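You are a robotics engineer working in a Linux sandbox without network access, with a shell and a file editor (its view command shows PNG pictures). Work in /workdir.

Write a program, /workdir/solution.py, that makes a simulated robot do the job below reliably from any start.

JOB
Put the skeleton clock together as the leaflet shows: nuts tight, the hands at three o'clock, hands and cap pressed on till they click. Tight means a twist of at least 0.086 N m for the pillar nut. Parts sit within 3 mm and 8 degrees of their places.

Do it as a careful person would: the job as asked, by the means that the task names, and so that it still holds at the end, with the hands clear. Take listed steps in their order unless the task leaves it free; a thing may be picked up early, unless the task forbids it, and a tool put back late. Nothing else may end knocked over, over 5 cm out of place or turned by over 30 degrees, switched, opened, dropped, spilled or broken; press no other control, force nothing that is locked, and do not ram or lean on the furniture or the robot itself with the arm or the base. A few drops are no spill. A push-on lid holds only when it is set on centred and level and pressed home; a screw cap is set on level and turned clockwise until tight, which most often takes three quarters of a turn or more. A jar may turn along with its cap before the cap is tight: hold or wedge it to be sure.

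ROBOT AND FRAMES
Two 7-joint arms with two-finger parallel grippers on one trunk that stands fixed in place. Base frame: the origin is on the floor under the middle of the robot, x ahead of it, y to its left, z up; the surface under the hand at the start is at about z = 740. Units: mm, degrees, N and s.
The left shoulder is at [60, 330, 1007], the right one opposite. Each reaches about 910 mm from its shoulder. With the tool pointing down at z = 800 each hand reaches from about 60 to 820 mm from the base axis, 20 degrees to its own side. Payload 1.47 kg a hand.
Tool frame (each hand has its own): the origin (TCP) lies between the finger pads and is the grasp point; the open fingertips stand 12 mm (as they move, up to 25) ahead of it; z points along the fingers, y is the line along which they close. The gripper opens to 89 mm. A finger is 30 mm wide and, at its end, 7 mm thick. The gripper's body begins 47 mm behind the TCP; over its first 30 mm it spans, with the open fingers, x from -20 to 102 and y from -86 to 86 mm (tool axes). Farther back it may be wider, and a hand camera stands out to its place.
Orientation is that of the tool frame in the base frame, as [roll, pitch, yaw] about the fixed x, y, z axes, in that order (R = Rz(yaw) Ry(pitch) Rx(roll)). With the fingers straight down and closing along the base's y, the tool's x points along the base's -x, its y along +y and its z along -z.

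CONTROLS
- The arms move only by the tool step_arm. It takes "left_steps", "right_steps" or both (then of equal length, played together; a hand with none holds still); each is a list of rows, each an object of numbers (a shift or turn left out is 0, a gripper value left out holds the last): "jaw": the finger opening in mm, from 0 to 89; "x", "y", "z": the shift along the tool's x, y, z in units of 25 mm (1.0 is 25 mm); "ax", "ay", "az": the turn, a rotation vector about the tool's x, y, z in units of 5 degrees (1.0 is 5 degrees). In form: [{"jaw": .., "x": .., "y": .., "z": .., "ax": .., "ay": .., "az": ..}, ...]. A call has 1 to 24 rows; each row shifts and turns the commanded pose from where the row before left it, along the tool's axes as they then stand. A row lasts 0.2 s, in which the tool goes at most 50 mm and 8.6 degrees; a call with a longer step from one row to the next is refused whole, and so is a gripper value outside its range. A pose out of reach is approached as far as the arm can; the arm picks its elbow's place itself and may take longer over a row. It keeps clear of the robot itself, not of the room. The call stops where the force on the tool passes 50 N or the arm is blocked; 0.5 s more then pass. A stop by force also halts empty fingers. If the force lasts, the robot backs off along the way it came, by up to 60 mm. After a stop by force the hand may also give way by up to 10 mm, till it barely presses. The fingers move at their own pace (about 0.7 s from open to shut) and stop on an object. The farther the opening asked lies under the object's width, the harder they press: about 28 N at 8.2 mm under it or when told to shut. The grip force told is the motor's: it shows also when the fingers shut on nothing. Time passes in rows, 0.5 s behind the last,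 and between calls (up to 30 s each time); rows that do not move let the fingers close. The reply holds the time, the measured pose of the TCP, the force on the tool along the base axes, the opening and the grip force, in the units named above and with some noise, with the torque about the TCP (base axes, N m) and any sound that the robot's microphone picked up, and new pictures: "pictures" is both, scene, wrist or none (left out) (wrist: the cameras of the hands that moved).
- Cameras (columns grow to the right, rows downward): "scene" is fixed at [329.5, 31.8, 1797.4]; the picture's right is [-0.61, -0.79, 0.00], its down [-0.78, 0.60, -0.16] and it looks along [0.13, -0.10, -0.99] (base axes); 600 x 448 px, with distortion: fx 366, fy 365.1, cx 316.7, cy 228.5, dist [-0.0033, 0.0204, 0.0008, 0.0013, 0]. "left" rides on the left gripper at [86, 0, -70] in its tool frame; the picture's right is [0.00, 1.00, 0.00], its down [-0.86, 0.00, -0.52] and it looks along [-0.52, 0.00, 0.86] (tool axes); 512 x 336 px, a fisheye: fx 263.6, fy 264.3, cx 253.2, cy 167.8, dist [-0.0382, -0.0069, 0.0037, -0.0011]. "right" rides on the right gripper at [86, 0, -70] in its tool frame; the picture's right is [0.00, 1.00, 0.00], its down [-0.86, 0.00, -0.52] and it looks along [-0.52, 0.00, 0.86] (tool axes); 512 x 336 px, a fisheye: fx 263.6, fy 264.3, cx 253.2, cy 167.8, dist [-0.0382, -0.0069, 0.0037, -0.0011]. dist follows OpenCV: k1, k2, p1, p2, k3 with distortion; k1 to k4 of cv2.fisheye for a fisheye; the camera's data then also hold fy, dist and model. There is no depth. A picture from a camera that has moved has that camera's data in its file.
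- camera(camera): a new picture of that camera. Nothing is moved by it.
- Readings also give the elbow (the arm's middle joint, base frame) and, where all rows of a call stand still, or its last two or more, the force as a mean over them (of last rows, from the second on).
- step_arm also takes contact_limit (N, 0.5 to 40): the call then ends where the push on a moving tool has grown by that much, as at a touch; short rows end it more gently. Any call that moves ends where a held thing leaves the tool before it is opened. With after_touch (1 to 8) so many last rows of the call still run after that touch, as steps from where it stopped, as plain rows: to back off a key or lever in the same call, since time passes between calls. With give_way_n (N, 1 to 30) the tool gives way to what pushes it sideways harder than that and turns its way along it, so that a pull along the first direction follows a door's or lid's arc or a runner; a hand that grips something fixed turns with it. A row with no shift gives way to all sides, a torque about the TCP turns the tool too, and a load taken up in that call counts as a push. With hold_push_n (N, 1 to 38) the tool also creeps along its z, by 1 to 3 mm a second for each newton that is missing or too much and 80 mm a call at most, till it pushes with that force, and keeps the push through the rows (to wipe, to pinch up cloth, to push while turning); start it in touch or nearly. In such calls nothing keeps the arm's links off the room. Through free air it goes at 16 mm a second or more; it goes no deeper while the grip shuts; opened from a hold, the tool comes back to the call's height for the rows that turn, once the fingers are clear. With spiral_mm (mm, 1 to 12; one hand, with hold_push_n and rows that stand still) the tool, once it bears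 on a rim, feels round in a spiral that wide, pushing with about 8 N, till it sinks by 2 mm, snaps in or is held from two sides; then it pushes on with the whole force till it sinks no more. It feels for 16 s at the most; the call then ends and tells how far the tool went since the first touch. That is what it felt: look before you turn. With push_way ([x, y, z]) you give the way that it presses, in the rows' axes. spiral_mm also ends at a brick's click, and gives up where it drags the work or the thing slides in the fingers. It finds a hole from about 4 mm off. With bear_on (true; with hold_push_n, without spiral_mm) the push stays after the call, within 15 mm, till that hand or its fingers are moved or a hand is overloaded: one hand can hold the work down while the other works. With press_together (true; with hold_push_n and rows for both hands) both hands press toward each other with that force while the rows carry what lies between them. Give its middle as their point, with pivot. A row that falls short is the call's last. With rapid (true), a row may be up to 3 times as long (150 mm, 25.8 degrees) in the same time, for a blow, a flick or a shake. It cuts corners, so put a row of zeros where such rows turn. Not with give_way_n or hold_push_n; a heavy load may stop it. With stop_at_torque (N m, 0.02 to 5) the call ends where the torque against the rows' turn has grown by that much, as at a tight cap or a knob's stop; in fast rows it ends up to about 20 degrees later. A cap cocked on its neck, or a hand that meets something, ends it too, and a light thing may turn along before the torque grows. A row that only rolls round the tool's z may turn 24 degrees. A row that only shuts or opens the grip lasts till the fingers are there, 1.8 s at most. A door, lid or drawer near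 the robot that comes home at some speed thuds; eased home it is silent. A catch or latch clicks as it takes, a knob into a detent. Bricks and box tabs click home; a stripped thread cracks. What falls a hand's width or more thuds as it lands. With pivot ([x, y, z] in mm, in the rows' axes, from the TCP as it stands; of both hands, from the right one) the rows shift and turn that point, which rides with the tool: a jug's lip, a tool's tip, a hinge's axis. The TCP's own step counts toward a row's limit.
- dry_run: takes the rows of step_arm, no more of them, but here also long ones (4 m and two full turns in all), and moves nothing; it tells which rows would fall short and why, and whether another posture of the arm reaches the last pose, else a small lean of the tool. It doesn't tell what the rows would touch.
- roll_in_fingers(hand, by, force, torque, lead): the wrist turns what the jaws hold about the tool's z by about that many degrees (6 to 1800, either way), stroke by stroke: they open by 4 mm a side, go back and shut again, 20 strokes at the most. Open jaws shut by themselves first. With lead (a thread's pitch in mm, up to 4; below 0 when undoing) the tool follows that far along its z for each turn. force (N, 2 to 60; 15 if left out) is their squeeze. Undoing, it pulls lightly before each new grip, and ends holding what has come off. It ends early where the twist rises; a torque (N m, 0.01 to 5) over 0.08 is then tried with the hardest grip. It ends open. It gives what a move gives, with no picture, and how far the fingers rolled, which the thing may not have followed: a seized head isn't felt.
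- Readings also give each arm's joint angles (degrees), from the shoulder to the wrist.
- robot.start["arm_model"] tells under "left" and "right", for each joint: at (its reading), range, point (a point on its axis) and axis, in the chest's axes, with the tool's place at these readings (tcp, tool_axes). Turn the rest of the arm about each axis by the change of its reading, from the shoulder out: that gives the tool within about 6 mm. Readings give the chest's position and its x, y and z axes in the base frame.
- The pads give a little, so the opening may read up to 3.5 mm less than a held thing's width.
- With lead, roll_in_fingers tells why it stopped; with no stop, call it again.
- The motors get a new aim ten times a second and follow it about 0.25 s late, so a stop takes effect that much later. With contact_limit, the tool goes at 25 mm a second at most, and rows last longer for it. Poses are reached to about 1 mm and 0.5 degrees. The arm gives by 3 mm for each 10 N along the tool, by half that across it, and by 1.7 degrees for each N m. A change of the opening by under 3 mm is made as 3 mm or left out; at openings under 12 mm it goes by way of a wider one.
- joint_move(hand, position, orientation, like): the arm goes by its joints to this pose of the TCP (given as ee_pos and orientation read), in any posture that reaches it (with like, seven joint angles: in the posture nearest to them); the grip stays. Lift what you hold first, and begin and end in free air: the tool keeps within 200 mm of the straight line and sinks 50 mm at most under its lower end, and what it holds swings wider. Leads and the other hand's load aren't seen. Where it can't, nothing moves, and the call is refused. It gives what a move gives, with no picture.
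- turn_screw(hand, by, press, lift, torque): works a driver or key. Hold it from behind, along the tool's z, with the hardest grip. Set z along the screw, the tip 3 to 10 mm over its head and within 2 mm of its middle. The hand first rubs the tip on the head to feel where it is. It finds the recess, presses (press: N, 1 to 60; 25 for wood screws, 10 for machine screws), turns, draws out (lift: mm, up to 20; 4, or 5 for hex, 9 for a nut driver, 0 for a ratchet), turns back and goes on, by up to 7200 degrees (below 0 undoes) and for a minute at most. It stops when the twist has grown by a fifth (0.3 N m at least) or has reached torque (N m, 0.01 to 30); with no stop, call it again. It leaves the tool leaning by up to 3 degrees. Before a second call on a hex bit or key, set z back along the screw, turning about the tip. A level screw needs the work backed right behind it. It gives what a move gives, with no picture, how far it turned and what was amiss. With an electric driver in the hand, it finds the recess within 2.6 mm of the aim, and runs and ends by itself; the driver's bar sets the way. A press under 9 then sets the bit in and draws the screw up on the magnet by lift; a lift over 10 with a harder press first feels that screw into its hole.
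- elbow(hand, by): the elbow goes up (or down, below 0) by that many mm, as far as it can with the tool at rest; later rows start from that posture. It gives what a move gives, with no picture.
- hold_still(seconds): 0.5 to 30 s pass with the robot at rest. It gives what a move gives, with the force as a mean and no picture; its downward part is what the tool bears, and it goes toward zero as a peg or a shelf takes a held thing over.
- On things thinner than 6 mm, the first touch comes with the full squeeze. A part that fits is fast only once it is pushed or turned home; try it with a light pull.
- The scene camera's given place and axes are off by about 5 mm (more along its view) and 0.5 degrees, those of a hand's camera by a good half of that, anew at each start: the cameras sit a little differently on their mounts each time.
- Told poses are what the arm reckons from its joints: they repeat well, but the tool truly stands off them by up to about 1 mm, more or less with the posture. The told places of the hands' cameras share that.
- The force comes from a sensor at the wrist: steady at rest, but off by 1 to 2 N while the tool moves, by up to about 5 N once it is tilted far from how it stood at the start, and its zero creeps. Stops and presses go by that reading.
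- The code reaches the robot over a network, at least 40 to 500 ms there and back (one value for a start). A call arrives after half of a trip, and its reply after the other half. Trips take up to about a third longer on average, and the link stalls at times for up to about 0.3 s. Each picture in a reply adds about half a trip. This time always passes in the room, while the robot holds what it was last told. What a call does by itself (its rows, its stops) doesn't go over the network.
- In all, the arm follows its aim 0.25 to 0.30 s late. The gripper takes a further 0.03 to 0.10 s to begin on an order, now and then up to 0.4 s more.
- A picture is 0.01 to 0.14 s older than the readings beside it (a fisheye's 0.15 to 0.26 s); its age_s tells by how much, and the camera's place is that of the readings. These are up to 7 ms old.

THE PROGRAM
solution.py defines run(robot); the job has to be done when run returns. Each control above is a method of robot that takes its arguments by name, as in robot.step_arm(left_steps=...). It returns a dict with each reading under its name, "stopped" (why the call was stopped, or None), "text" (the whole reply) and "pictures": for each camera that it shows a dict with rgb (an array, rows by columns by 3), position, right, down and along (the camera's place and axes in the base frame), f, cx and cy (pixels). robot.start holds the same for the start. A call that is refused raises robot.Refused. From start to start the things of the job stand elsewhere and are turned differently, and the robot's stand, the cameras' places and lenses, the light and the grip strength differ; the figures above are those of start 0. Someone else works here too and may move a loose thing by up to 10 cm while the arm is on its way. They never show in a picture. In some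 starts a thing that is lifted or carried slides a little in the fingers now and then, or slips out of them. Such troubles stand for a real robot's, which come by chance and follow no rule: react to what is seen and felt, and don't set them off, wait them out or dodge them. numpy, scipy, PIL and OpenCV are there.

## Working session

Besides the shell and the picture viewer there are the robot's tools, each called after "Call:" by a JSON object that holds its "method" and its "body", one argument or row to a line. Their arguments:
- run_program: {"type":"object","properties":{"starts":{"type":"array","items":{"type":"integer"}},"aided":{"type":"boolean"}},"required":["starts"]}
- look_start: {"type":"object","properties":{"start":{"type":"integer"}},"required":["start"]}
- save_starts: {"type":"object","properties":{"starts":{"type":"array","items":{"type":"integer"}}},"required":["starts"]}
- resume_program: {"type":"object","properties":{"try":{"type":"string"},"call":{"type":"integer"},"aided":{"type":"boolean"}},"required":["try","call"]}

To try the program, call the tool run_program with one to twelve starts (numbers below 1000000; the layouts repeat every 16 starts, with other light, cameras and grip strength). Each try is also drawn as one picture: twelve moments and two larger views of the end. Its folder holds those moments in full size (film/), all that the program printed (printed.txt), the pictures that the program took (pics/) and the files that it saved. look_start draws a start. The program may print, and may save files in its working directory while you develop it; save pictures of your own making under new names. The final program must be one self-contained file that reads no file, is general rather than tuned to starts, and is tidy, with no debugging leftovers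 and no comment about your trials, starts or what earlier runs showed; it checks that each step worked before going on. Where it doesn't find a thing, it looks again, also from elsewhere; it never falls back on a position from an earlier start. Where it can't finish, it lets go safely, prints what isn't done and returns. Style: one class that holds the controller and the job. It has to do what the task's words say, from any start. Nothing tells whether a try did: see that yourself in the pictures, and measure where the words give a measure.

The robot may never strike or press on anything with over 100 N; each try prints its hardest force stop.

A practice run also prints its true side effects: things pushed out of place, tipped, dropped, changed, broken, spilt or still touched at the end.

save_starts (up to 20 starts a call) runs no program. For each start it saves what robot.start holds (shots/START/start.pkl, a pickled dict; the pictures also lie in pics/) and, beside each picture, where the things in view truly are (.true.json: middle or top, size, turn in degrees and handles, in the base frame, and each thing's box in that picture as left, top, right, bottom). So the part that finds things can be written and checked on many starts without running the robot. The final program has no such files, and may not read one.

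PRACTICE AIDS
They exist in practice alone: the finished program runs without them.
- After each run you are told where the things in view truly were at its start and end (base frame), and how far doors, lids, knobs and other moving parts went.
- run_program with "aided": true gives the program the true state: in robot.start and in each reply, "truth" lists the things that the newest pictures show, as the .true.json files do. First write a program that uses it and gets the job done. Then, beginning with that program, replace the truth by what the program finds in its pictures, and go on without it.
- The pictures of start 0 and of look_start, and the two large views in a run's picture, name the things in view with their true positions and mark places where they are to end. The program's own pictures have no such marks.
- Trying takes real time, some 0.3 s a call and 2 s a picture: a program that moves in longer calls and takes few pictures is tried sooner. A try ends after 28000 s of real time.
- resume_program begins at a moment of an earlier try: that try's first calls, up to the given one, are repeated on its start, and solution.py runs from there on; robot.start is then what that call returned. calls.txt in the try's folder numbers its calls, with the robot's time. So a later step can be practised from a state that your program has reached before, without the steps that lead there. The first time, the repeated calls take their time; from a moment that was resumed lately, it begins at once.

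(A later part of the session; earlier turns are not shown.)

```bash
cd /workdir; cat src/a_geom.py src/b_arm.py src/c_shapes.py src/d_kit.py
```

```text
import functools
import itertools
import math
from types import SimpleNamespace as Record

import cv2
import numpy as np
from scipy.spatial import cKDTree
from scipy.spatial.transform import Rotation

X, Y, Z = np.eye(3)


# ---------------------------------------------------------------- frames (4 x 4, mm)

def frame(at=(0, 0, 0), axes=np.eye(3)):
    pose = np.eye(4)
    pose[:3, :3], pose[:3, 3] = axes, at
    return pose


def shift(x=0., y=0., z=0.):
    return frame((x, y, z))


def turn(axis, degrees):
    return frame(axes=cv2.Rodrigues(np.asarray(axis, float) * math.radians(degrees))[0])


def inverse(pose):
    return frame(-pose[:3, 3] @ pose[:3, :3], pose[:3, :3].T)


def carry(pose, points):
    return np.asarray(points, float) @ pose[:3, :3].T + pose[:3, 3]


def rotvec(axes):
    return Rotation.from_matrix(axes).as_rotvec()


def nudged(pose, twist):
    """The pose shifted, and turned about its own origin, along the outer axes."""
    return frame(pose[:3, 3] + twist[:3], cv2.Rodrigues(np.array(twist[3:], float))[0] @ pose[:3, :3])


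def gap(one, other):
    """Distance in mm and angle in degrees between two poses."""
    cosine = (np.trace(one[:3, :3].T @ other[:3, :3]) - 1) / 2
    return np.linalg.norm(one[:3, 3] - other[:3, 3]), math.degrees(math.acos(np.clip(cosine, -1, 1)))


def unit(vector):
    return vector / (np.linalg.norm(vector, axis=-1, keepdims=True) + 1e-12)


def heading(vector):
    return math.degrees(math.atan2(vector[1], vector[0]))


def tilt_of(pose):
    return math.degrees(math.acos(np.clip(pose[2, 2], -1, 1)))


def upright(pose):
    """The pose, stood up by the shortest turn."""
    return nudged(pose, np.r_[0, 0, 0, unit(np.cross(pose[:3, 2], Z)) * math.radians(tilt_of(pose))])


def wrap(degrees):
    return (degrees + 180) % 360 - 180


def polar(radius, degrees):
    return radius * math.cos(math.radians(degrees)), radius * math.sin(math.radians(degrees))


# ---------------------------------------------------------------- arms and hands

SIDE = {'left': 1, 'right': -1}
SHOULDER = {hand: np.array([60., 330. * side, 1007.]) for hand, side in SIDE.items()}
ARM_LENGTH, WRIST_BACK, WRIST_ASIDE = 649., 247., 76.
HOME_JOINTS = [0., -45., 0., 148., 0., 77., 0.]
ROLL_LIMIT = 150.
CAMERA_AT, CAMERA_PITCH = np.array([86., 0., -70.]), 31.2
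WIDE_OPEN = 89.

# Boxes round the hand's rigid body in the tool frame: low corner, high corner.
HAND_BODY = np.array([[[-26, -52, -75], [38, 52, -47]],        # palm
                      [[-62, -52, -150], [40, 52, -75]],       # drive
                      [[70, -19, -104], [113, 19, -57]],       # camera
                      [[35, -12, -132], [85, 12, -90]],        # its bracket
                      [[-46, -46, -205], [46, 46, -150]],      # flange
                      [[-62, -62, -300], [62, 62, -205]]], float)


def downward(at, yaw, lean=(0., 0., 0.)):
    """A tool pose: fingers down, camera toward the heading `yaw`, then leant by a rotation vector."""
    cos, sin = polar(1, yaw)
    return nudged(frame(at, [[cos, sin, 0], [sin, -cos, 0], [0, 0, -1]]), np.r_[0, 0, 0, lean])


def bearing(hand, tool):
    return heading(tool[:3, 3] - WRIST_BACK * tool[:3, 2] - SHOULDER[hand])


def coordinates(hand, tool):
    """Place, lean and yaw of a tool pose, the yaw counted so that it never wraps within the wrist's range."""
    lean = unit(np.cross(-Z, tool[:3, 2])) * math.acos(np.clip(-tool[2, 2], -1, 1))
    yaw, ahead = heading(nudged(tool, np.r_[0, 0, 0, -lean])[:, 0]), bearing(hand, tool)
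    return np.r_[tool[:3, 3], lean, ahead + wrap(yaw - ahead)]


def roll_of(hand, tool):
    return coordinates(hand, tool)[6] - bearing(hand, tool)


def spare_reach(hand, tool):
    """By how many mm the arm could stretch further at this pose, or at each of a stack of poses."""
    back = SHOULDER[hand] - tool[..., :3, 3] + WRIST_BACK * tool[..., :3, 2]
    along = (back * tool[..., :3, 2]).sum(-1)
    stretch = np.hypot(along, np.linalg.norm(np.cross(back, tool[..., :3, 2]), axis=-1) - WRIST_ASIDE)
    return np.minimum(ARM_LENGTH - stretch, stretch - 150)


def reachable(hand, tool, spare=6.):
    return spare_reach(hand, tool) > spare and abs(roll_of(hand, tool)) < ROLL_LIMIT


def drawn_in(hand, tool, spare=10.):
    """The pose, brought level toward the shoulder until it is in reach."""
    inward = unit((SHOULDER[hand] - tool[:3, 3]) * (1, 1, 0))
    for _ in range(100):
        if spare_reach(hand, tool) > spare or np.linalg.norm((SHOULDER[hand] - tool[:3, 3])[:2]) < 450:
            break
        tool = shift(*2 * inward) @ tool
    return tool


def between(hand, start, goal, step=45., swing=8.):
    """Poses from start (left out) to goal, at most `step` mm and `swing` degrees apart."""
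    first, last = coordinates(hand, start), coordinates(hand, goal)
    change = last - first
    angle = math.hypot(math.degrees(np.linalg.norm(change[3:6])), change[6])
    count = max(1, math.ceil(np.linalg.norm(change[:3]) / step), math.ceil(angle / swing))
    return [downward(c[:3], c[6], c[3:6]) for c in first + np.outer(np.arange(1, count + 1) / count, change)]


def rows_through(start, poses):
    rows = []
    for pose in poses:
        step = inverse(start) @ pose
        values = np.r_[step[:3, 3] / 25, np.degrees(rotvec(step[:3, :3])) / 5]
        rows.append(dict(zip(('x', 'y', 'z', 'ax', 'ay', 'az'), values.tolist())))
        start = pose
    return rows


def tip_at(jaw):
    """How far the fingertips stand ahead of the TCP at this opening."""
    return math.sqrt(55 ** 2 - (jaw / 2 - 9) ** 2) - 30.6


@functools.lru_cache(64)
def hand_boxes(jaw):
    """Boxes round the fingers at this opening, then those round the hand's body."""
    tip, pad = tip_at(jaw), jaw / 2
    finger = np.array([[[-15.5, pad, tip - 13], [15.5, pad + 7.5, tip]],
                       [[-16, pad, tip - 38], [16, pad + 12, tip - 13]],
                       [[-20, pad - 1, tip - 55], [20, pad + 20, tip - 38]],
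                       [[-20, 7, -50], [20, pad + 36, tip - 46]]])
    return np.concatenate([finger, np.sort(finger * (1, -1, 1), axis=1), HAND_BODY])


def corners(boxes):
    return np.stack([np.c_[boxes[:, i, 0], boxes[:, j, 1], boxes[:, k, 2]]
                     for i in (0, 1) for j in (0, 1) for k in (0, 1)], 1).reshape(-1, 3)


def box_distance(boxes, points):
    """Least distance from the points to the boxes; below zero if one lies inside."""
    if not len(points):
        return np.inf
    excess = np.abs(points[:, None] - boxes.mean(1)) - (boxes[:, 1] - boxes[:, 0]) / 2
    return (np.linalg.norm(np.maximum(excess, 0), axis=2) + np.minimum(excess.max(2), 0)).min()


def behind_boxes(boxes, points, eye):
    """Which points are hidden from the eye by one of the boxes."""
    times = (boxes[None] - points[:, None, None]) / (eye - points + 1e-9)[:, None, None]
    enter, leave = times.min(2).max(2), times.max(2).min(2)
    return ((enter < leave) & (leave > .005) & (enter < 1)).any(1)


# ---------------------------------------------------------------- shapes

def disc(radius, low, high, at=(0, 0), hole=0., edges='top foot side'):
    """An upright cylinder or ring; `edges` names those that show in pictures."""
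    return Record(start=at, end=at, radii=(radius, radius), low=low, high=high, hole=hole, edges=edges)


def bar(start, end, radius, low, high, end_radius=None, edges='top foot'):
    """A flat bar with upright flanks and square ends, `radius` being half its width."""
    return Record(start=start, end=end, radii=(radius, end_radius or radius), low=low, high=high, hole=0.,
                  edges=edges)


def ring_of(radius, spacing):
    """Evenly spread directions round a circle, and the arc that each stands for."""
    count = max(8, round(2 * math.pi * radius / spacing))
    angles = (np.arange(count) + .5) * 2 * math.pi / count
    return np.c_[np.cos(angles), np.sin(angles), np.zeros(count)], 2 * math.pi * radius / count


def spread(low, high, spacing):
    count = max(1, round((high - low) / spacing))
    return low + (np.arange(count) + .5) * (high - low) / count, (high - low) / count


def flanks(solid, spacing):
    """The solid's ground plan as pieces: points, outward normals, length per point, whether it is the hole."""
    start, end = np.r_[solid.start, 0.], np.r_[solid.end, 0.]
    if np.array_equal(start, end):
        for radius, sign in ((solid.radii[0], 1), (solid.hole, -1)):
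            if radius:
                outward, each = ring_of(radius, spacing)
                yield start + radius * outward, sign * outward, each, sign < 0
        return
    near, far = np.outer(solid.radii, np.cross(Z, unit(end - start)))
    ring = [start - near, end - far, end + far, start + near]
    for first, last in zip(ring, ring[1:] + ring[:1]):
        along, each = spread(0, np.linalg.norm(last - first), spacing)
        way = unit(last - first)
        yield first + np.outer(along, way), np.tile(np.cross(way, Z), (len(along), 1)), each, False


def shape_of(solids, spacing=2.5, tumbles=True):
    """Samples a union of solids: `rims` and `sides` for finding it in pictures, `cloud` for keeping clear.

    A shape that tumbles also gets the rims that show only from the side or from below."""
    shape = Record(**{key: np.array([getattr(solid, key) for solid in solids], float)
                      for key in ('start', 'end', 'radii', 'low', 'high', 'hole')})
    shape.axis, shape.length = unit(shape.end - shape.start), np.linalg.norm(shape.end - shape.start, axis=1)
    rims, sides, cloud = [], [np.zeros((0, 5))], []
    for solid in solids:
        for points, normals, each, inner in flanks(solid, spacing):
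            for name, height, up in (('top', solid.high, 1), ('foot', solid.low, -1)):
                plain = name in solid.edges or (inner and up > 0)
                if solid.edges and (plain or tumbles):
                    rims.append(np.c_[points + height * Z, normals, np.tile((up, each, plain), (len(points), 1))])
        if 'side' in solid.edges and solid.high - solid.low > 4:
            heights, each = spread(solid.low, solid.high, spacing)
            sides.append([(*solid.start, height, solid.radii[0], each) for height in heights])
        heights = np.linspace(solid.low, solid.high, 2 + int((solid.high - solid.low) / 9))
        cloud += [points + height * Z for points, *_ in flanks(solid, 4) for height in heights]
    rims, cloud = np.vstack(rims), np.vstack(cloud)
    beside = rims[:, :3] + .4 * rims[:, 3:6] - .3 * rims[:, 6:7] * Z
    above = rims[:, :3] + .4 * rims[:, 6:7] * Z + .1 * rims[:, 3:6]
    shape.rims = rims[(distance_to(shape, beside) > 0) & (distance_to(shape, above) > 0)]
    shape.solids, shape.sides, shape.cloud = solids, np.vstack(sides), cloud
    shape.middle = (cloud.min(0) + cloud.max(0)) / 2
    shape.extent = np.linalg.norm(cloud - shape.middle, axis=1).max()
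    return shape


def joined(shape, other, at):
    """One shape out of two, the other one standing at the given place."""
    moved = [Record(**{**vars(solid), 'start': np.add(solid.start, at[:2]), 'end': np.add(solid.end, at[:2]),
                       'low': solid.low + at[2], 'high': solid.high + at[2]}) for solid in other.solids]
    return shape_of(shape.solids + moved, 4, False)


def off_wall(shape, points):
    """Per point and solid: how far the point lies, in plan, outside the solid's outer wall."""
    offset = points - shape.start
    along = (offset * shape.axis).sum(-1)
    across = np.linalg.norm(offset - along[..., None] * shape.axis, axis=-1)
    share = np.clip(along / (shape.length + 1e-9), 0, 1)
    across -= shape.radii[:, 0] + share * (shape.radii[:, 1] - shape.radii[:, 0])
    return np.where(shape.length > 0, np.maximum(across, np.maximum(-along, along - shape.length)), across)


def off_plan(shape, points):
    plan = points[:, None, :2]
    in_hole = np.where(shape.hole > 0, shape.hole - np.linalg.norm(plan - shape.start, axis=-1), -np.inf)
    return np.maximum(off_wall(shape, plan), in_hole)


def distance_to(shape, points):
    """Distance from each point to the shape; below zero inside."""
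    plan, level = off_plan(shape, points), np.maximum(shape.low - points[:, 2:], points[:, 2:] - shape.high)
    return (np.hypot(np.maximum(plan, 0), np.maximum(level, 0)) + np.minimum(np.maximum(plan, level), 0)).min(1)


def behind_shape(shape, points, eye, margin=-.25):
    """Which points the shape, grown by the margin, hides from the eye (all in the shape's frame)."""
    ray = eye - points + 1e-9
    times = [(height - points[:, 2:]) / ray[:, 2:] for height in (shape.low - margin, shape.high + margin)]
    enter, leave = np.maximum(np.minimum(*times), 0), np.minimum(np.maximum(*times), 1)
    origin, way = points[:, None, :2], ray[:, None, :2]
    nearest = (((shape.start + shape.end) / 2 - origin) * way).sum(-1) / (way * way).sum(-1)
    outside = off_wall(shape, origin + way * np.clip(nearest, enter, leave)[..., None])
    farthest = np.maximum(*(np.linalg.norm(origin + way * time[..., None] - shape.start, axis=-1)
                            for time in (enter, leave)))
    return ((enter < leave) & (outside < margin) & (farthest > shape.hole - margin)).any(1)


def outline(shape, eyes):
    """The shape's edges from each of the eyes (in its frame): points, tangents, and lengths that are 0 if hidden."""
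    rims, sides, eyes = shape.rims, shape.sides, eyes[:, None]
    sight = eyes - rims[:, :3]
    flank, face = (sight * rims[:, 3:6]).sum(2) > 0, sight[..., 2] * rims[:, 6] > 0
    facing = (flank | face) & ((rims[:, 8] > 0) | (unit(sight)[..., 2] < .5))
    sight = (eyes - sides[:, :3]) * (1, 1, 0)
    cosine = np.minimum(sides[:, 3:4] / (np.linalg.norm(sight, axis=2, keepdims=True) + 1e-9), 1)
    toward, across = cosine * unit(sight), np.sqrt(1 - cosine ** 2) * unit(sight)[..., [1, 0, 2]] * (-1, 1, 0)
    points = np.hstack([rims[:, :3] + 0 * eyes] + [sides[:, :3] + sides[:, 3:4] * (toward + s * across) for s in (1, -1)])
    tangents = np.vstack([np.cross(Z, rims[:, 3:6]), np.tile(Z, (2 * len(sides), 1))])
    lengths = np.hstack([rims[:, 7] * facing] + [sides[:, 4] * (cosine[..., 0] < 1)] * 2)
    shown = lengths > 0
    lengths[shown] *= ~behind_shape(shape, points[shown], np.broadcast_to(eyes, points.shape)[shown])
    return points, tangents, lengths


# ---------------------------------------------------------------- the kit
# Clock frame: origin on the table under the centre pin, x to three o'clock, y to twelve, z up.
# A part's frame lies at the foot of its bore and is parallel to the clock's once the part is fitted.

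TABLE = 740.
BORE = 2.1
PINS = {'barrel': (0, -36.4), 'copper': (31.35, 12.1), 'escape': (17.1, 37.55), 'anchor': (-13.15, 40.4)}
PILLARS = [(0, 66.6), (56.5, -28.2), (-56.5, -28.2)]
DIAL_POSTS = [polar(72.6, angle) for angle in (15, -75, 165)]
PLATE_PIN = (-24.4, -12.3)
PEGS = [(53, 0)] + [(x, side * y) for x, y in ((103, 48.5), (38, 57.5), (-18.5, 36)) for side in (1, -1)]
FLOOR, PIN_TOP, STUD_TOP, POST_TOP, CENTRE_TOP = 19.1, 59.8, 73., 88., 115.


def clock_back():
    solids = [bar(polar(-92.4, angle), polar(92.4, angle), 38.3, 0, 14.8, edges='top') for angle in range(0, 180, 45)]
    solids += [disc(82.4, 14.8, FLOOR - 1, edges='top')]
    solids += [disc(2.1, FLOOR, PIN_TOP - 1, at, edges='side') for at in PINS.values()]
    solids += [disc(2.3, FLOOR, CENTRE_TOP - 1, edges='side')]
    for at in PILLARS:
        solids += [disc(5.5, FLOOR, 59.4, at, edges='top side'), disc(2.6, 60, STUD_TOP, at, edges='side')]
    for at in DIAL_POSTS:
        solids += [disc(5, FLOOR, 79.4, at, edges='top side'), disc(1.9, 80, POST_TOP, at, edges='side')]
    return shape_of(solids, 4, False)


def tube(low, high, radius=6.):
    return disc(radius, low, high, hole=BORE, edges='top side')


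def wheel(radius, inner, top, *pinion, height=39.):
    spokes = disc(.7 * inner, top - 2, top, hole=.7 * inner - .1, edges='')
    return shape_of([tube(0, height), disc(radius, top - 2, top, hole=inner, edges='top'), spokes, *pinion])


def pointer(direction, length, spade_at, spade):
    return shape_of([disc(6.7, 0, 8.6, hole=BORE),
                     bar((0, 0), polar(length, direction), 1.9, 0, 1.5, end_radius=.75, edges='top'),
                     disc(spade, 0, 1.5, polar(spade_at, direction), edges='top')])


def front_plate():
    solids = [disc(11.3, 0, 3.9, hole=BORE, edges='top'), disc(2.1, 3.9, 16.5, PLATE_PIN, edges='side')]
    for at in PILLARS:
        solids += [bar(np.multiply(at, .16), np.multiply(at, .84), 7.65, 0, 3.9, edges='top'),
                   disc(11, 0, 3.9, at, hole=BORE, edges='top')]
    for name, at in PINS.items():
        root = (0, at[1]) if name in ('escape', 'anchor') else np.multiply(at, .3)
        solids += [bar(root, at, 7.6, 0, 3.9, edges='top'), disc(7.6, 0, 3.9, at, edges='top')]
    return shape_of(solids, 3, False)


def peg_board():
    return shape_of([bar((-133, 0), (133, 0), 80.15, 0, 8, edges='top')]
                    + [disc(2.1, 8, 19, at, edges='top side') for at in PEGS], 6, False)


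def rack():
    rails = [bar((-155, y), (155, y), 5, 0, 12, edges='top') for y in (36, -36)]
    return shape_of(rails + [bar((x, -31), (x, 31), 7, 0, 12, edges='top') for x in (143, 89, -88)], 6, False)


CLOCK, PEG_BOARD, RACK = clock_back(), peg_board(), rack()
LEAFLET = shape_of([bar((0, 0), (305, 0), 215, -40, 0, edges='top')], 8, False)
LEAFLET_SLOPE = 61.
SHAPES = {
    'spring barrel': shape_of([tube(13, 39), disc(21.3, 3, 13, edges='top side'), disc(26.6, 0, 3, edges='top')]),
    'great wheel': wheel(24, 20.3, 17.9, disc(8.4, 0, 5, hole=BORE, edges='side')),
    'copper wheel': wheel(20, 16.3, 23, disc(7.4, 14.5, 21, hole=BORE, edges='side')),
    'escape wheel': wheel(15.6, 11.7, 27.9, disc(7.2, 19, 26, hole=BORE, edges='side')),
    'blued anchor': shape_of([disc(6, 0, 39, hole=BORE), disc(7.5, 26.2, 28.4, hole=5.9, edges='top')]
                             + [bar((3, 3.7 * s), (12.6, 15.4 * s), 2.4, 26.2, 28.4, edges='top') for s in (1, -1)]),
    'front plate': front_plate(),
    'pillar nut': shape_of([disc(10, 0, 11, hole=BORE)]),
    'small wheel': shape_of([tube(1.5, 13.5), disc(15.7, 0, 1.5, edges='top')]),
    'hour wheel': wheel(19, 15, 6, height=24.8),
    'enamel dial': shape_of([disc(85.5, 0, 8.2, hole=54.6, edges='top')]
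                            + [disc(1.9, 8, 8.7, at, edges='top') for at in DIAL_POSTS], 5, False),
    'hour hand': pointer(0, 48, 34.2, 5.2),
    'minute hand': pointer(90, 74.5, 52, 3.9),
    'centre cap': shape_of([disc(6.7, 0, 8, hole=BORE, edges='foot side'), disc(5.6, 8, 12.1, edges='top side')], 2),
}
HUB = shape_of([disc(6.7, 0, 8.6, hole=BORE)])
HANDS = {'hour hand': 0, 'minute hand': 90}          # where each points at three o'clock
KEYED = ('blued anchor', 'front plate', 'enamel dial', *HANDS)
PUSHED = (*HANDS, 'centre cap')
LARGE = ('enamel dial', 'front plate')
SMALL = [name for name in SHAPES if name not in LARGE]


def step_of(name, at, height, pin_top, proud=0.):
    """A step of the leaflet: the part's seat, how far its pin stands above it, how far it stays above it unforced."""
    return Record(name=name, seat=shift(*at, height), entry=pin_top - height, proud=proud)


STEPS = [step_of('spring barrel', PINS['barrel'], FLOOR, PIN_TOP),
         step_of('great wheel', (0, 0), FLOOR, CENTRE_TOP),
         step_of('copper wheel', PINS['copper'], FLOOR, PIN_TOP),
         step_of('escape wheel', PINS['escape'], FLOOR, PIN_TOP),
         step_of('blued anchor', PINS['anchor'], FLOOR, PIN_TOP),
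         step_of('front plate', (0, 0), 60, CENTRE_TOP),
         *(step_of('pillar nut', at, 64, STUD_TOP, 4.5) for at in PILLARS),
         step_of('small wheel', PLATE_PIN, 64, 77),
         step_of('hour wheel', (0, 0), 64, CENTRE_TOP),
         step_of('enamel dial', (0, 0), 80, POST_TOP),
         step_of('hour hand', (0, 0), 89.5, CENTRE_TOP, 1.5),
         step_of('minute hand', (0, 0), 99, CENTRE_TOP, 1.5),
         step_of('centre cap', (0, 0), 108, CENTRE_TOP, 1.)]
```

```bash
cd /workdir; cat src/e_vision.py src/f_search.py
```

```text
# ---------------------------------------------------------------- pictures

LOG_GAIN, LOG_FLOOR = 1.9, 58.
LOOSE = np.r_[30, 30, 30, .5, .5, .5]          # spreads of a pose, mm and radians
STANDING = np.r_[30, 30, .2, .002, .002, .5]
TIPPED = np.r_[10, 10, 5, .3, .3, .3]
VIEW_SLACK = np.r_[.5, .5, .5, .001, .001, .001]
ARM_NOISE = np.r_[.2, .2, .2, .001, .001, .001]
MOUNT_NOISE = np.r_[3, 3, 3, .01, .01, .01]


def middle_of(thing):
    return carry(thing.pose, thing.shape.middle)


def contrast_of(rgb):
    """The picture in logarithms, so that an edge counts the same in shade and in glare."""
    return LOG_GAIN * np.log(cv2.GaussianBlur(rgb.astype(np.float32), (0, 0), .6) + LOG_FLOOR)


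def view_from(picture, tool, jaw, mount):
    """A picture with its lens and pose; `mount` corrects the camera's told place."""
    axes = np.c_[picture['right'], picture['down'], picture['along']]
    told = frame(picture['position'], Rotation.from_matrix(axes).as_matrix())
    return Record(image=contrast_of(picture['rgb']), told=told,
                  pose=told @ mount, tool=tool, jaw=jaw, lens=picture['dist'],
                  focus=np.array([picture['f'], picture['fy']]), centre=np.array([picture['cx'], picture['cy']]))


def project(view, points):
    local = (points - view.pose[:3, 3]) @ view.pose[:3, :3]
    radius = np.hypot(local[..., 0], local[..., 1]) + 1e-9
    angle = np.minimum(np.arctan2(radius, local[..., 2]), 1.4)
    bent = angle * np.polyval(np.r_[view.lens[::-1], 1], angle ** 2)
    return view.centre + view.focus * local[..., :2] * (bent / radius)[..., None]


def in_sight(view, points, others=(), margin=.1):
    """Which points lie in the picture, hidden neither by the camera's own hand nor by the other things."""
    pixels, size, eye = project(view, points), np.array(view.image.shape[1::-1]), view.pose[:3, 3]
    seen = ((pixels > 4) & (pixels < size - 5)).all(1) & (np.linalg.norm(pixels - view.centre, axis=1) < 250)
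    into, boxes = inverse(view.tool), hand_boxes(view.jaw)[:9] + np.array([[-1, 0, -1], [1, 0, .5]])
    seen[seen] = ~behind_boxes(boxes, carry(into, points[seen]), carry(into, eye))
    rays = unit(points - eye)
    for other in others:
        aside = np.linalg.norm(np.cross(rays, middle_of(other) - eye), axis=1)
        near, into = seen & (aside < other.shape.extent + margin), inverse(other.pose)
        if near.any():
            seen[near] = ~behind_shape(other.shape, carry(into, points[near]), carry(into, eye), margin)
    return seen


def expected_edges(view, shape, pose, others=()):
    """The shape's edges that the view should show: points, pixels, normals in the picture, lengths in pixels."""
    eye = view.pose[:3, 3]
    (points,), tangents, (lengths,) = outline(shape, carry(inverse(pose), [eye]))
    points, tangents = carry(pose, points), tangents @ pose[:3, :3].T
    seen = lengths > 0
    seen[seen] = in_sight(view, points[seen], others)
    points, tangents, lengths = points[seen], tangents[seen], lengths[seen]
    pixels = project(view, points)
    along = (project(view, points + .1 * tangents) - pixels) * 10
    return points, pixels, unit(along)[:, ::-1] * (-1, 1), lengths * np.linalg.norm(along, axis=1)


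def nearest_edges(view, pixels, normals, span):
    """Per sample: the offset along its normal to the likeliest edge within a few spans, and a trust from 0 to 1."""
    steps = np.arange(-int(5 * span + 2), int(5 * span + 2) + 1) / 2
    lines = pixels[:, None] + normals[:, None] * steps[:, None]
    aside = normals[:, None, ::-1] * (-1.2, 1.2)
    strips = [cv2.remap(view.image, (lines + k * aside).astype(np.float32), None, cv2.INTER_LINEAR) for k in (-1, 0, 1)]
    profile = sum(strips) / 3
    slope = np.linalg.norm(profile[:, 2:] - profile[:, :-2], axis=2)
    cross = np.linalg.norm(strips[2] - strips[0], axis=2)[:, 1:-1] / 2.4
    before, here, after, steps = slope[:, :-2], slope[:, 1:-1], slope[:, 2:], steps[2:-2]
    merit = (here >= before) * (here > after) * np.minimum(here, .6) * np.exp(-(steps / span) ** 2 / 2)
    best = np.arange(len(pixels)), merit.argmax(1)
    bend = np.minimum(before[best] - 2 * here[best] + after[best], -1e-6)
    offset = steps[best[1]] + np.clip((before[best] - after[best]) / bend / 4, -.25, .25)
    strength = np.maximum(here[best] - .7 * cross[:, 1:-1][best], 0) * (merit[best] > 0)
    return offset, strength ** 2 / (strength ** 2 + .1 ** 2) / (1 + (offset / span / 1.3) ** 2) ** 2


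def edge_equations(view, shape, pose, span, others):
    """Normal equations for a nudge of the pose toward one view's edges, and the edge length found and expected."""
    points, pixels, normals, lengths = expected_edges(view, shape, pose, others)
    if len(points) < 4:
        return np.zeros((6, 6)), np.zeros(6), 0., 0.
    offset, trust = nearest_edges(view, pixels, normals, span)
    moves = np.stack([((project(view, points + .1 * axis) - pixels) * normals).sum(1) * 10 for axis in (X, Y, Z)], 1)
    moves = np.c_[moves, np.cross(points - pose[:3, 3], moves)]
    weight = trust * np.minimum(lengths / 5, 1) / (.3 + .3 * span) ** 2
    matrix, vector = moves.T @ (moves * weight[:, None]), moves.T @ (offset * weight)
    slack = np.eye(6) + matrix * ARM_NOISE ** 2
    return np.linalg.solve(slack, matrix), np.linalg.solve(slack, vector), trust @ lengths, lengths.sum()


def twist_between(start, pose):
    return np.r_[pose[:3, 3] - start[:3, 3], rotvec(pose[:3, :3] @ start[:3, :3].T)]


def fit(shape, guess, views, spread, others=(), spans=(3, 2, 1.4, 1, 1), axes=np.eye(3), start=None):
    """Refines a pose on the views' edges. `spread` tells how far off the guess may be, along the given axes.

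    The result holds the pose, the edge length expected in pixels and the share of it that was found."""
    axes = np.kron(np.eye(2), axes)
    prior, pose = axes @ np.diag(1 / spread ** 2) @ axes.T, guess if start is None else start
    for span in spans:
        matrix, vector, found, length = np.zeros((6, 6)), np.zeros(6), 0., 0.
        for view in views:
            terms = edge_equations(view, shape, pose, span, others)
            matrix, vector, found, length = matrix + terms[0], vector + terms[1], found + terms[2], length + terms[3]
        pose = nudged(pose, np.linalg.solve(matrix + prior, vector - prior @ twist_between(guess, pose)))
    return Record(pose=pose, length=length, share=found / (length + 1e-9),
                  doubt=np.sqrt(np.diag(np.linalg.inv(matrix + prior))))


def calibrate(things, views, mount, spans):
    """Fits a camera's mount together with the poses of standing things; sets the views' poses."""
    poses, count = [thing.pose for thing in things], 6 * len(things)
    prior = np.diag(1 / np.r_[np.tile(STANDING * (1, 1, 3, 1, 1, 1), len(things)), MOUNT_NOISE] ** 2)
    for span in spans:
        moved = [twist_between(thing.pose, pose) for thing, pose in zip(things, poses)]
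        matrix, vector = prior.copy(), -prior @ np.concatenate(moved + [twist_between(np.eye(4), mount)])
        for view in views:
            view.pose = view.told @ mount
            for index, (thing, pose) in enumerate(zip(things, poses)):
                sight = pose[:3, 3] - view.pose[:3, 3]
                if np.linalg.norm(sight) < 360:
                    ride = np.block([[np.eye(3), np.cross(sight, np.eye(3))], [np.zeros((3, 3)), np.eye(3)]])
                    both = np.c_[np.eye(6, count, 6 * index), -ride @ np.kron(np.eye(2), view.told[:3, :3])]
                    own_matrix, own_vector, *_ = edge_equations(view, thing.shape, pose, span, ())
                    matrix, vector = matrix + both.T @ own_matrix @ both, vector + both.T @ own_vector
        *changes, last = np.linalg.solve(matrix, vector).reshape(-1, 6)
        poses, mount = [nudged(pose, change) for pose, change in zip(poses, changes)], nudged(mount, last)
    for view in views:
        view.pose = view.told @ mount
    return poses, mount


# ---------------------------------------------------------------- searching

EDGE_WAYS = 8
WIDE_SPANS = (6, 4, 3, 2, 1.4, 1)
CHANCE, FAINT, SURE = .3, .34, .56          # shares of a thing's edges that are found


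def merit_of(result):
    return (result.share - CHANCE) * math.sqrt(result.length)


def chart(view, centre, half, pitch, others=()):
    """The view redrawn from above on the level plane through `centre`; rows run along x, columns along y."""
    x, y = (np.arange(-round(size / pitch), round(size / pitch) + 1) * pitch for size in half)
    grid = centre + x[:, None, None] * X + y[:, None] * Y
    coarse = cv2.resize(grid, None, fx=.25, fy=.25)
    seen = in_sight(view, coarse.reshape(-1, 3), others).reshape(coarse.shape[:2]).astype(np.float32)
    source = cv2.GaussianBlur(view.image, (0, 0), pitch / 2.5) if pitch > 1.5 else view.image
    return Record(image=cv2.remap(source, project(view, grid).astype(np.float32), None, cv2.INTER_LINEAR),
                  seen=cv2.resize(seen, grid.shape[1::-1]) > .9, eye=view.pose[:3, 3], grid=grid, pitch=pitch)


def overview(views, centre, half, pitch, others=()):
    """One chart blended from many views, each counting most right under its camera."""
    total, weights = 0., 0.
    for view in views:
        part = chart(view, centre, half, pitch, others)
        weight = part.seen * cv2.blur(part.seen * 1., (9, 9)) ** 4 * (np.linalg.norm(part.grid - part.eye, axis=2) / 200) ** -20
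        total, weights = total + part.image * weight[..., None], weights + weight
    return Record(image=(total / (weights[..., None] + 1e-30)).astype(np.float32), seen=weights > 0,
                  eye=centre + 1e5 * Z, grid=part.grid, pitch=pitch)


def slopes(image):
    return [cv2.Sobel(image, -1, 1 - axis, axis) / 8 for axis in (1, 0)]


def evidence(sheet):
    """Per direction of its normal: how much likelier than chance an edge runs through each cell of the chart."""
    along_x, along_y = slopes(sheet.image)
    steep = np.array([np.linalg.norm(cos * along_x + sin * along_y, axis=2)
                      for cos, sin in (polar(1, 180 * k / EDGE_WAYS) for k in range(EDGE_WAYS))])
    strength = np.maximum(steep - .7 * np.roll(steep, EDGE_WAYS // 2, 0), 0) ** 2
    return ((strength / (strength + .1 ** 2) - CHANCE) * sheet.seen).astype(np.float32)


def sweep(shape, poses, sheets, reach, count, lifts=(0,), apart=7, keyed=True):
    """Slides each pose over the charts by up to `reach` cells, also lifted; gives the likeliest few."""
    size = np.multiply(reach, 2) + 1
    scores, totals = np.zeros((len(poses), len(lifts), *size), np.float32), np.ones(len(poses))
    for sheet in sheets:
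        if not hasattr(sheet, 'evidence'):
            sheet.evidence = evidence(sheet)
        corner, eye = sheet.grid[0, 0], sheet.eye
        sight = carry(poses[0], shape.middle) - eye
        offsets = np.rint(np.outer(lifts, sight[:2] / -sight[2]) / sheet.pitch).clip(-8, 8).astype(int)
        least = offsets.min(0)
        windows = np.lib.stride_tricks.sliding_window_view(sheet.evidence, size + offsets.max(0) - least, (1, 2))
        points, tangents, lengths = outline(shape, np.einsum('nji,nj->ni', poses[:, :3, :3], eye - poses[:, :3, 3]))
        rays = points @ poses[:, :3, :3].transpose(0, 2, 1) + poses[:, None, :3, 3] - eye
        tangents = tangents @ poses[:, :3, :3].transpose(0, 2, 1)
        tangents = tangents - rays * tangents[..., 2:] / rays[..., 2:]
        cells = (eye - corner + rays * (corner[2] - eye[2]) / rays[..., 2:])[..., :2] / sheet.pitch
        cells = np.rint(cells).astype(int) - reach + least
        ways = np.rint(np.arctan2(-tangents[..., 0], tangents[..., 1]) / math.pi * EDGE_WAYS).astype(int) % EDGE_WAYS
        lengths = lengths * np.linalg.norm(tangents, axis=2) * ((cells >= 0) & (cells < windows.shape[1:3])).all(2)
        for score, way, cell, length in zip(scores, ways, cells, lengths.astype(np.float32)):
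            used = length > 0
            found = np.tensordot(length[used], windows[way[used], cell[used, 0], cell[used, 1]], 1)
            score += [found[i:i + size[0], j:j + size[1]] for i, j in offsets - least]
        totals += lengths.sum(1)
    best = scores.reshape(len(poses), -1).max(1) / np.sqrt(totals)
    guesses, left = [], best.copy()
    while len(guesses) < count and left.max() > -np.inf:
        index = left.argmax()
        cosines = (poses[:, :3, :3] * poses[index, :3, :3]).sum(1)
        left[(cosines.min(1) if keyed else cosines[:, 2]) > polar(1, apart)[0]] = -np.inf
        lift, *cell = np.unravel_index(scores[index].argmax(), scores[index].shape)
        guesses.append(Record(pose=shift(*(np.subtract(cell, reach) * sheets[0].pitch), lifts[lift]) @ poses[index],
                              score=best[index]))
    return guesses


def views_of(views, point, count, others=()):
    """The nearest views that show the point."""
    around = point + np.array([[0, 0, 0], [15, 0, 0], [-15, 0, 0], [0, 15, 0], [0, -15, 0]])
    shown = [view for view in views if in_sight(view, around, others).sum() > 3]
    return sorted(shown, key=lambda view: np.linalg.norm(view.pose[:3, 3] - point))[:count]


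def rest_on(things, shape, pose):
    """The pose, raised or lowered until the shape rests on the table or on one of the things."""
    points = carry(pose, shape.cloud)
    ground = np.full(len(points), TABLE)
    for thing in things:
        if np.linalg.norm((middle_of(thing) - points.mean(0))[:2]) < thing.shape.extent + shape.extent:
            broad = thing.shape.radii[:, 0] > 3
            under = (off_plan(thing.shape, carry(inverse(thing.pose), points)) < -1) & broad
            ground = np.maximum(ground, (under * (thing.shape.high + thing.pose[2, 3])).max(1))
    return shift(z=(ground - points[:, 2]).max()) @ pose


def thing_of(name, shape, pose):
    return Record(name=name, shape=shape, pose=pose, share=1., length=0.)


def find_large(name, shape, height, yaws, sheet, views, others, spread=STANDING, count=4):
    """The best fit of a large flat thing anywhere on the overview, which then no longer shows it."""
    centre = sheet.grid.mean((0, 1)) * (1, 1, 0) + height * Z
    poses = np.array([shift(*centre) @ turn(Z, yaw) @ shift(*shape.middle * (-1, -1, 0)) for yaw in yaws])
    reach = np.array(sheet.seen.shape) // 2 - int(shape.extent * .9 / sheet.pitch)
    fits = [fit(shape, guess.pose, views_of(views, carry(guess.pose, shape.middle), 5), spread, others, WIDE_SPANS)
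            for guess in sweep(shape, poses, [sheet], reach, count)]
    best = max(fits, key=merit_of)
    best.name, best.shape = name, shape
    covered = off_plan(shape, carry(inverse(best.pose), sheet.grid.reshape(-1, 3))).min(1) < 5
    covered = covered.reshape(sheet.seen.shape)
    sheet.seen, sheet.evidence = sheet.seen & ~covered, sheet.evidence * ~covered
    return best


def turned_clock(clock, views, others):
    """The clock's pose, out of the eight that its outline allows."""
    views = views_of(views, clock.pose[:3, 3], 5)
    return max((fit(clock.shape, clock.pose @ turn(Z, yaw), views, STANDING, others, (4, 3, 2, 1.4))
                for yaw in range(0, 360, 45)), key=merit_of).pose


def turned_dial(pose, views):
    """The dial's pose, turned to where its three holes show as dark dots."""
    yaws = np.arange(0, 360, .5)
    dots = np.array([carry(pose @ turn(Z, yaw), [(*at, 8.2) for at in DIAL_POSTS]) for yaw in yaws]).reshape(-1, 3)
    samples = dots[:, None] + np.vstack([np.zeros(3), 4.5 * ring_of(4.5, 3)[0]]) @ pose[:3, :3].T
    depths, counts = np.zeros(len(dots)), np.zeros(len(dots))
    for view in views:
        levels = cv2.remap(view.image, project(view, samples).astype(np.float32), None, cv2.INTER_LINEAR).mean(2)
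        seen = in_sight(view, dots)
        depths, counts = depths + seen * (levels[:, 1:].min(1) - levels[:, 0]), counts + seen
    return pose @ turn(Z, yaws[(depths / (counts + .01)).reshape(-1, 3).sum(1).argmax()])


def paleness(image):
    colours = np.exp(image / LOG_GAIN) - LOG_FLOOR
    return colours.min(-1) / (colours.max(-1) + 25)


def find_leaflet(views):
    """The leaflet, as the sloping band that is palest against what lies before and beside it."""
    ys, slope, best = np.arange(-600, 601, 5), turn(Y, -LEAFLET_SLOPE), (-np.inf,)
    across = np.r_[-np.ones(8) / 16, np.ones(87) / 87, -np.ones(8) / 16]
    for x in range(600, 1050, 5):
        points = np.vstack([[(x - 5, y, TABLE) for y in ys],
                            carry(shift(x, 0, TABLE) @ slope, [(up, y, 0) for up in (3, 8, 30, 60, 90) for y in ys])])
        total, count = np.zeros(len(points)), 1e-3
        for view in views:
            if -60 < x - view.pose[0, 3] < 270:
                seen = in_sight(view, points)
                image = cv2.remap(view.image, project(view, points[None]).astype(np.float32), None, cv2.INTER_LINEAR)
                total, count = total + np.where(seen, paleness(image[0]), 0), count + seen
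        before, *bands = np.reshape(total / count, (-1, len(ys)))
        scores = (np.convolve(np.mean(bands, 0), across, 'same')
                  + np.convolve(np.mean(bands[:2], 0) - before, np.maximum(across, 0), 'same'))
        best = max(best, (scores.max(), x, ys[scores.argmax()]))
    guess = shift(*best[1:], TABLE) @ slope
    result = fit(LEAFLET, guess, views_of(views, guess[:3, 3], 8), np.r_[5, 6, .2, .002, .002, .04], (), WIDE_SPANS)
    return thing_of('leaflet', LEAFLET, result.pose)


def busy_spots(views, centre, half, things):
    """Places on the level through `centre` where edges of several directions meet, the busiest first."""
    sheet = overview(views, centre, half, 2, things)
    clear = cv2.erode(sheet.seen.astype(np.uint8), np.ones((5, 5)))[..., None]
    along_x, along_y = (slope * clear for slope in slopes(sheet.image))
    xx, yy, xy = (cv2.GaussianBlur((a * b).sum(2), (0, 0), 3)
                  for a, b in ((along_x, along_x), (along_y, along_y), (along_x, along_y)))
    busy = np.sqrt(np.maximum((xx + yy) / 2 - np.hypot((xx - yy) / 2, xy), 0))
    peaks = (busy == cv2.dilate(busy, np.ones((9, 9)))) & (busy > .05)
    return list(sheet.grid[peaks][np.argsort(-busy[peaks])])


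def attitudes(name, tipped):
    """The ways in which a small part may stand, or else lie, each centred near the middle of its bore."""
    shape = SHAPES[name]
    headings = np.linspace(0, 360, int(np.clip(1.5 * shape.extent, 16, 60)), endpoint=False)
    if not tipped:
        ways = [(yaw, 0, 0) for yaw in (headings if name in KEYED else [0])]
    elif name in HANDS:
        ways = [(yaw, tilt, spin - HANDS[name]) for yaw in headings for tilt in (30, 60, 90, 120, 180) for spin in (90, -90)]
    else:
        tilts = (30, 90, 180) if name == 'centre cap' else (14, 28, 43, 57, 73, 90, 107, 123, 137, 155, 180)
        ways = [(yaw, tilt, spin) for yaw in headings[::1 + (name in KEYED)] for tilt in tilts
                for spin in (range(0, 360, 45) if name in KEYED else [0])]
    poses = np.tile(np.eye(4), (len(ways), 1, 1))
    poses[:, :3, :3] = Rotation.from_euler('ZYZ', ways, degrees=True).as_matrix()
    poses[:, :3, 3] = -poses[:, :3, :3] @ (shape.middle * (.4, .4, 1))
    return poses


def share_of(shape, pose, views, others):
    """The share of the shape's edges that the views show, each view being allowed a little slack."""
    singles = [fit(shape, pose, [view], VIEW_SLACK, others, (1.4, 1)) for view in views]
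    return sum(single.share * single.length for single in singles) / (sum(single.length for single in singles) + 1e-9)


def settle(name, guess, views, others, tipped):
    """Fits a loose part. Its share drops for what is unlikely: lying, standing on its head, resting on nothing."""
    shape = SHAPES[name]
    result = fit(shape, guess, views, TIPPED if tipped else STANDING, others)
    pose = result.pose
    if name == 'pillar nut' and tilt_of(pose) > 90:
        pose = pose @ shift(z=shape.high[0]) @ turn(X, 180)
    if tipped and tilt_of(pose) < 9 and name in SMALL:
        return settle(name, rest_on(others, shape, upright(pose)), views, others, False)
    share = share_of(shape, pose, views, others)
    if name in HANDS:
        share = min(share, share_of(HUB, pose, views, others) + .05)
    share -= .03 * max(abs(rest_on(others, shape, pose)[2, 3] - pose[2, 3]) - 3, 0)
    share -= .03 * (tilt_of(pose) > 9) + .05 * (tilt_of(pose) > 150)
    return Record(name=name, shape=shape, pose=pose, share=share, length=result.length)


def settle_large(part, views, others):
    """Fits the plate or the dial near where it is thought to be, and rests it on what lies under it."""
    views = views_of(views, middle_of(part), 5)
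    result = fit(part.shape, part.pose, views, LOOSE, others, WIDE_SPANS)
    pose = upright(result.pose) if tilt_of(result.pose) < 2.5 else result.pose
    if part.name == 'enamel dial':
        pose = turned_dial(pose, views)
    rested = rest_on(others, part.shape, pose)
    pose = rested if gap(rested, pose)[0] < 4 else pose
    return Record(name=part.name, shape=part.shape, pose=pose, share=result.share, length=result.length)


def guesses_at(spot, names, views, others, tipped, count):
    """Rough poses of the named parts near the spot, standing or else tipped."""
    views, guesses = views_of(views, spot, 4, others), []
    sheets = [chart(view, spot, (100, 100), 1.25, others) for view in views]
    ground = rest_on(others, HUB, shift(*spot))[2, 3]
    for name in names if views else ():
        shape, poses = SHAPES[name], attitudes(name, tipped)
        poses[:, :2, 3] += spot[:2]
        poses[:, 2, 3] = ground - (poses[:, 2, :3] @ shape.cloud.T).min(1)
        lifts = (0, 4, 8) if ground == TABLE else (0, -4, -8)
        for guess in sweep(shape, poses, sheets, (15, 15), count, lifts, 25, name in KEYED):
            guesses.append(Record(name=name, score=guess.score, views=views,
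                                  pose=guess.pose if tipped else rest_on(others, shape, guess.pose)))
    return guesses


def identify(names, spots, views, others, tipped):
    """Fits of the named parts from their likeliest rough poses at the spots."""
    guesses = [guess for spot in spots for guess in guesses_at(spot, names, views, others, tipped, 4 if tipped else 1)]
    tried = {name: [] for name in names}
    for guess in sorted(guesses, key=lambda guess: -guess.score):
        earlier = tried[guess.name]
        if len(earlier) < (9 if tipped else 7) and not any(np.less(gap(guess.pose, pose), (3, 10)).all() for pose in earlier):
            earlier.append(guess.pose)
            yield settle(guess.name, guess.pose, guess.views, others, tipped)


def clash(one, other):
    """Whether two things would take up the same room."""
    return any((distance_to(b.shape, carry(inverse(b.pose) @ a.pose, a.shape.cloud)) < 1.5).mean() > .2
               for a, b in ((one, other), (other, one)))


def covers(thing, spot, margin):
    return np.linalg.norm(carry(thing.pose, thing.shape.cloud)[:, :2] - spot[:2], axis=1).min() < margin


def search(names, spots, views, others, barred=(), hasty=True):
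    """Those of the named parts that are found at the spots; `barred` holds finds that have proved false.

    A hasty search doesn't try whether a part that seems to stand would fit better lying."""
    wanted, found, fits = list(names), [], []
    for tipped in (False, True):
        fits += identify(sorted(set(wanted)), spots, views, others + found, tipped)
        for result in sorted(fits, key=merit_of, reverse=True):
            good = result.share > FAINT if tipped else hasty and (result.share > SURE or merit_of(result) > 6)
            rivals = (found + [other for other in others if other.name in SMALL]
                      + [false for false in barred if false.name == result.name])
            if good and result.name in wanted and not any(clash(result, rival) for rival in rivals):
                found.append(result)
                wanted.remove(result.name)
        spots = [spot for spot in spots if wanted and not any(covers(part, spot, 9) for part in found)]
    return found
```

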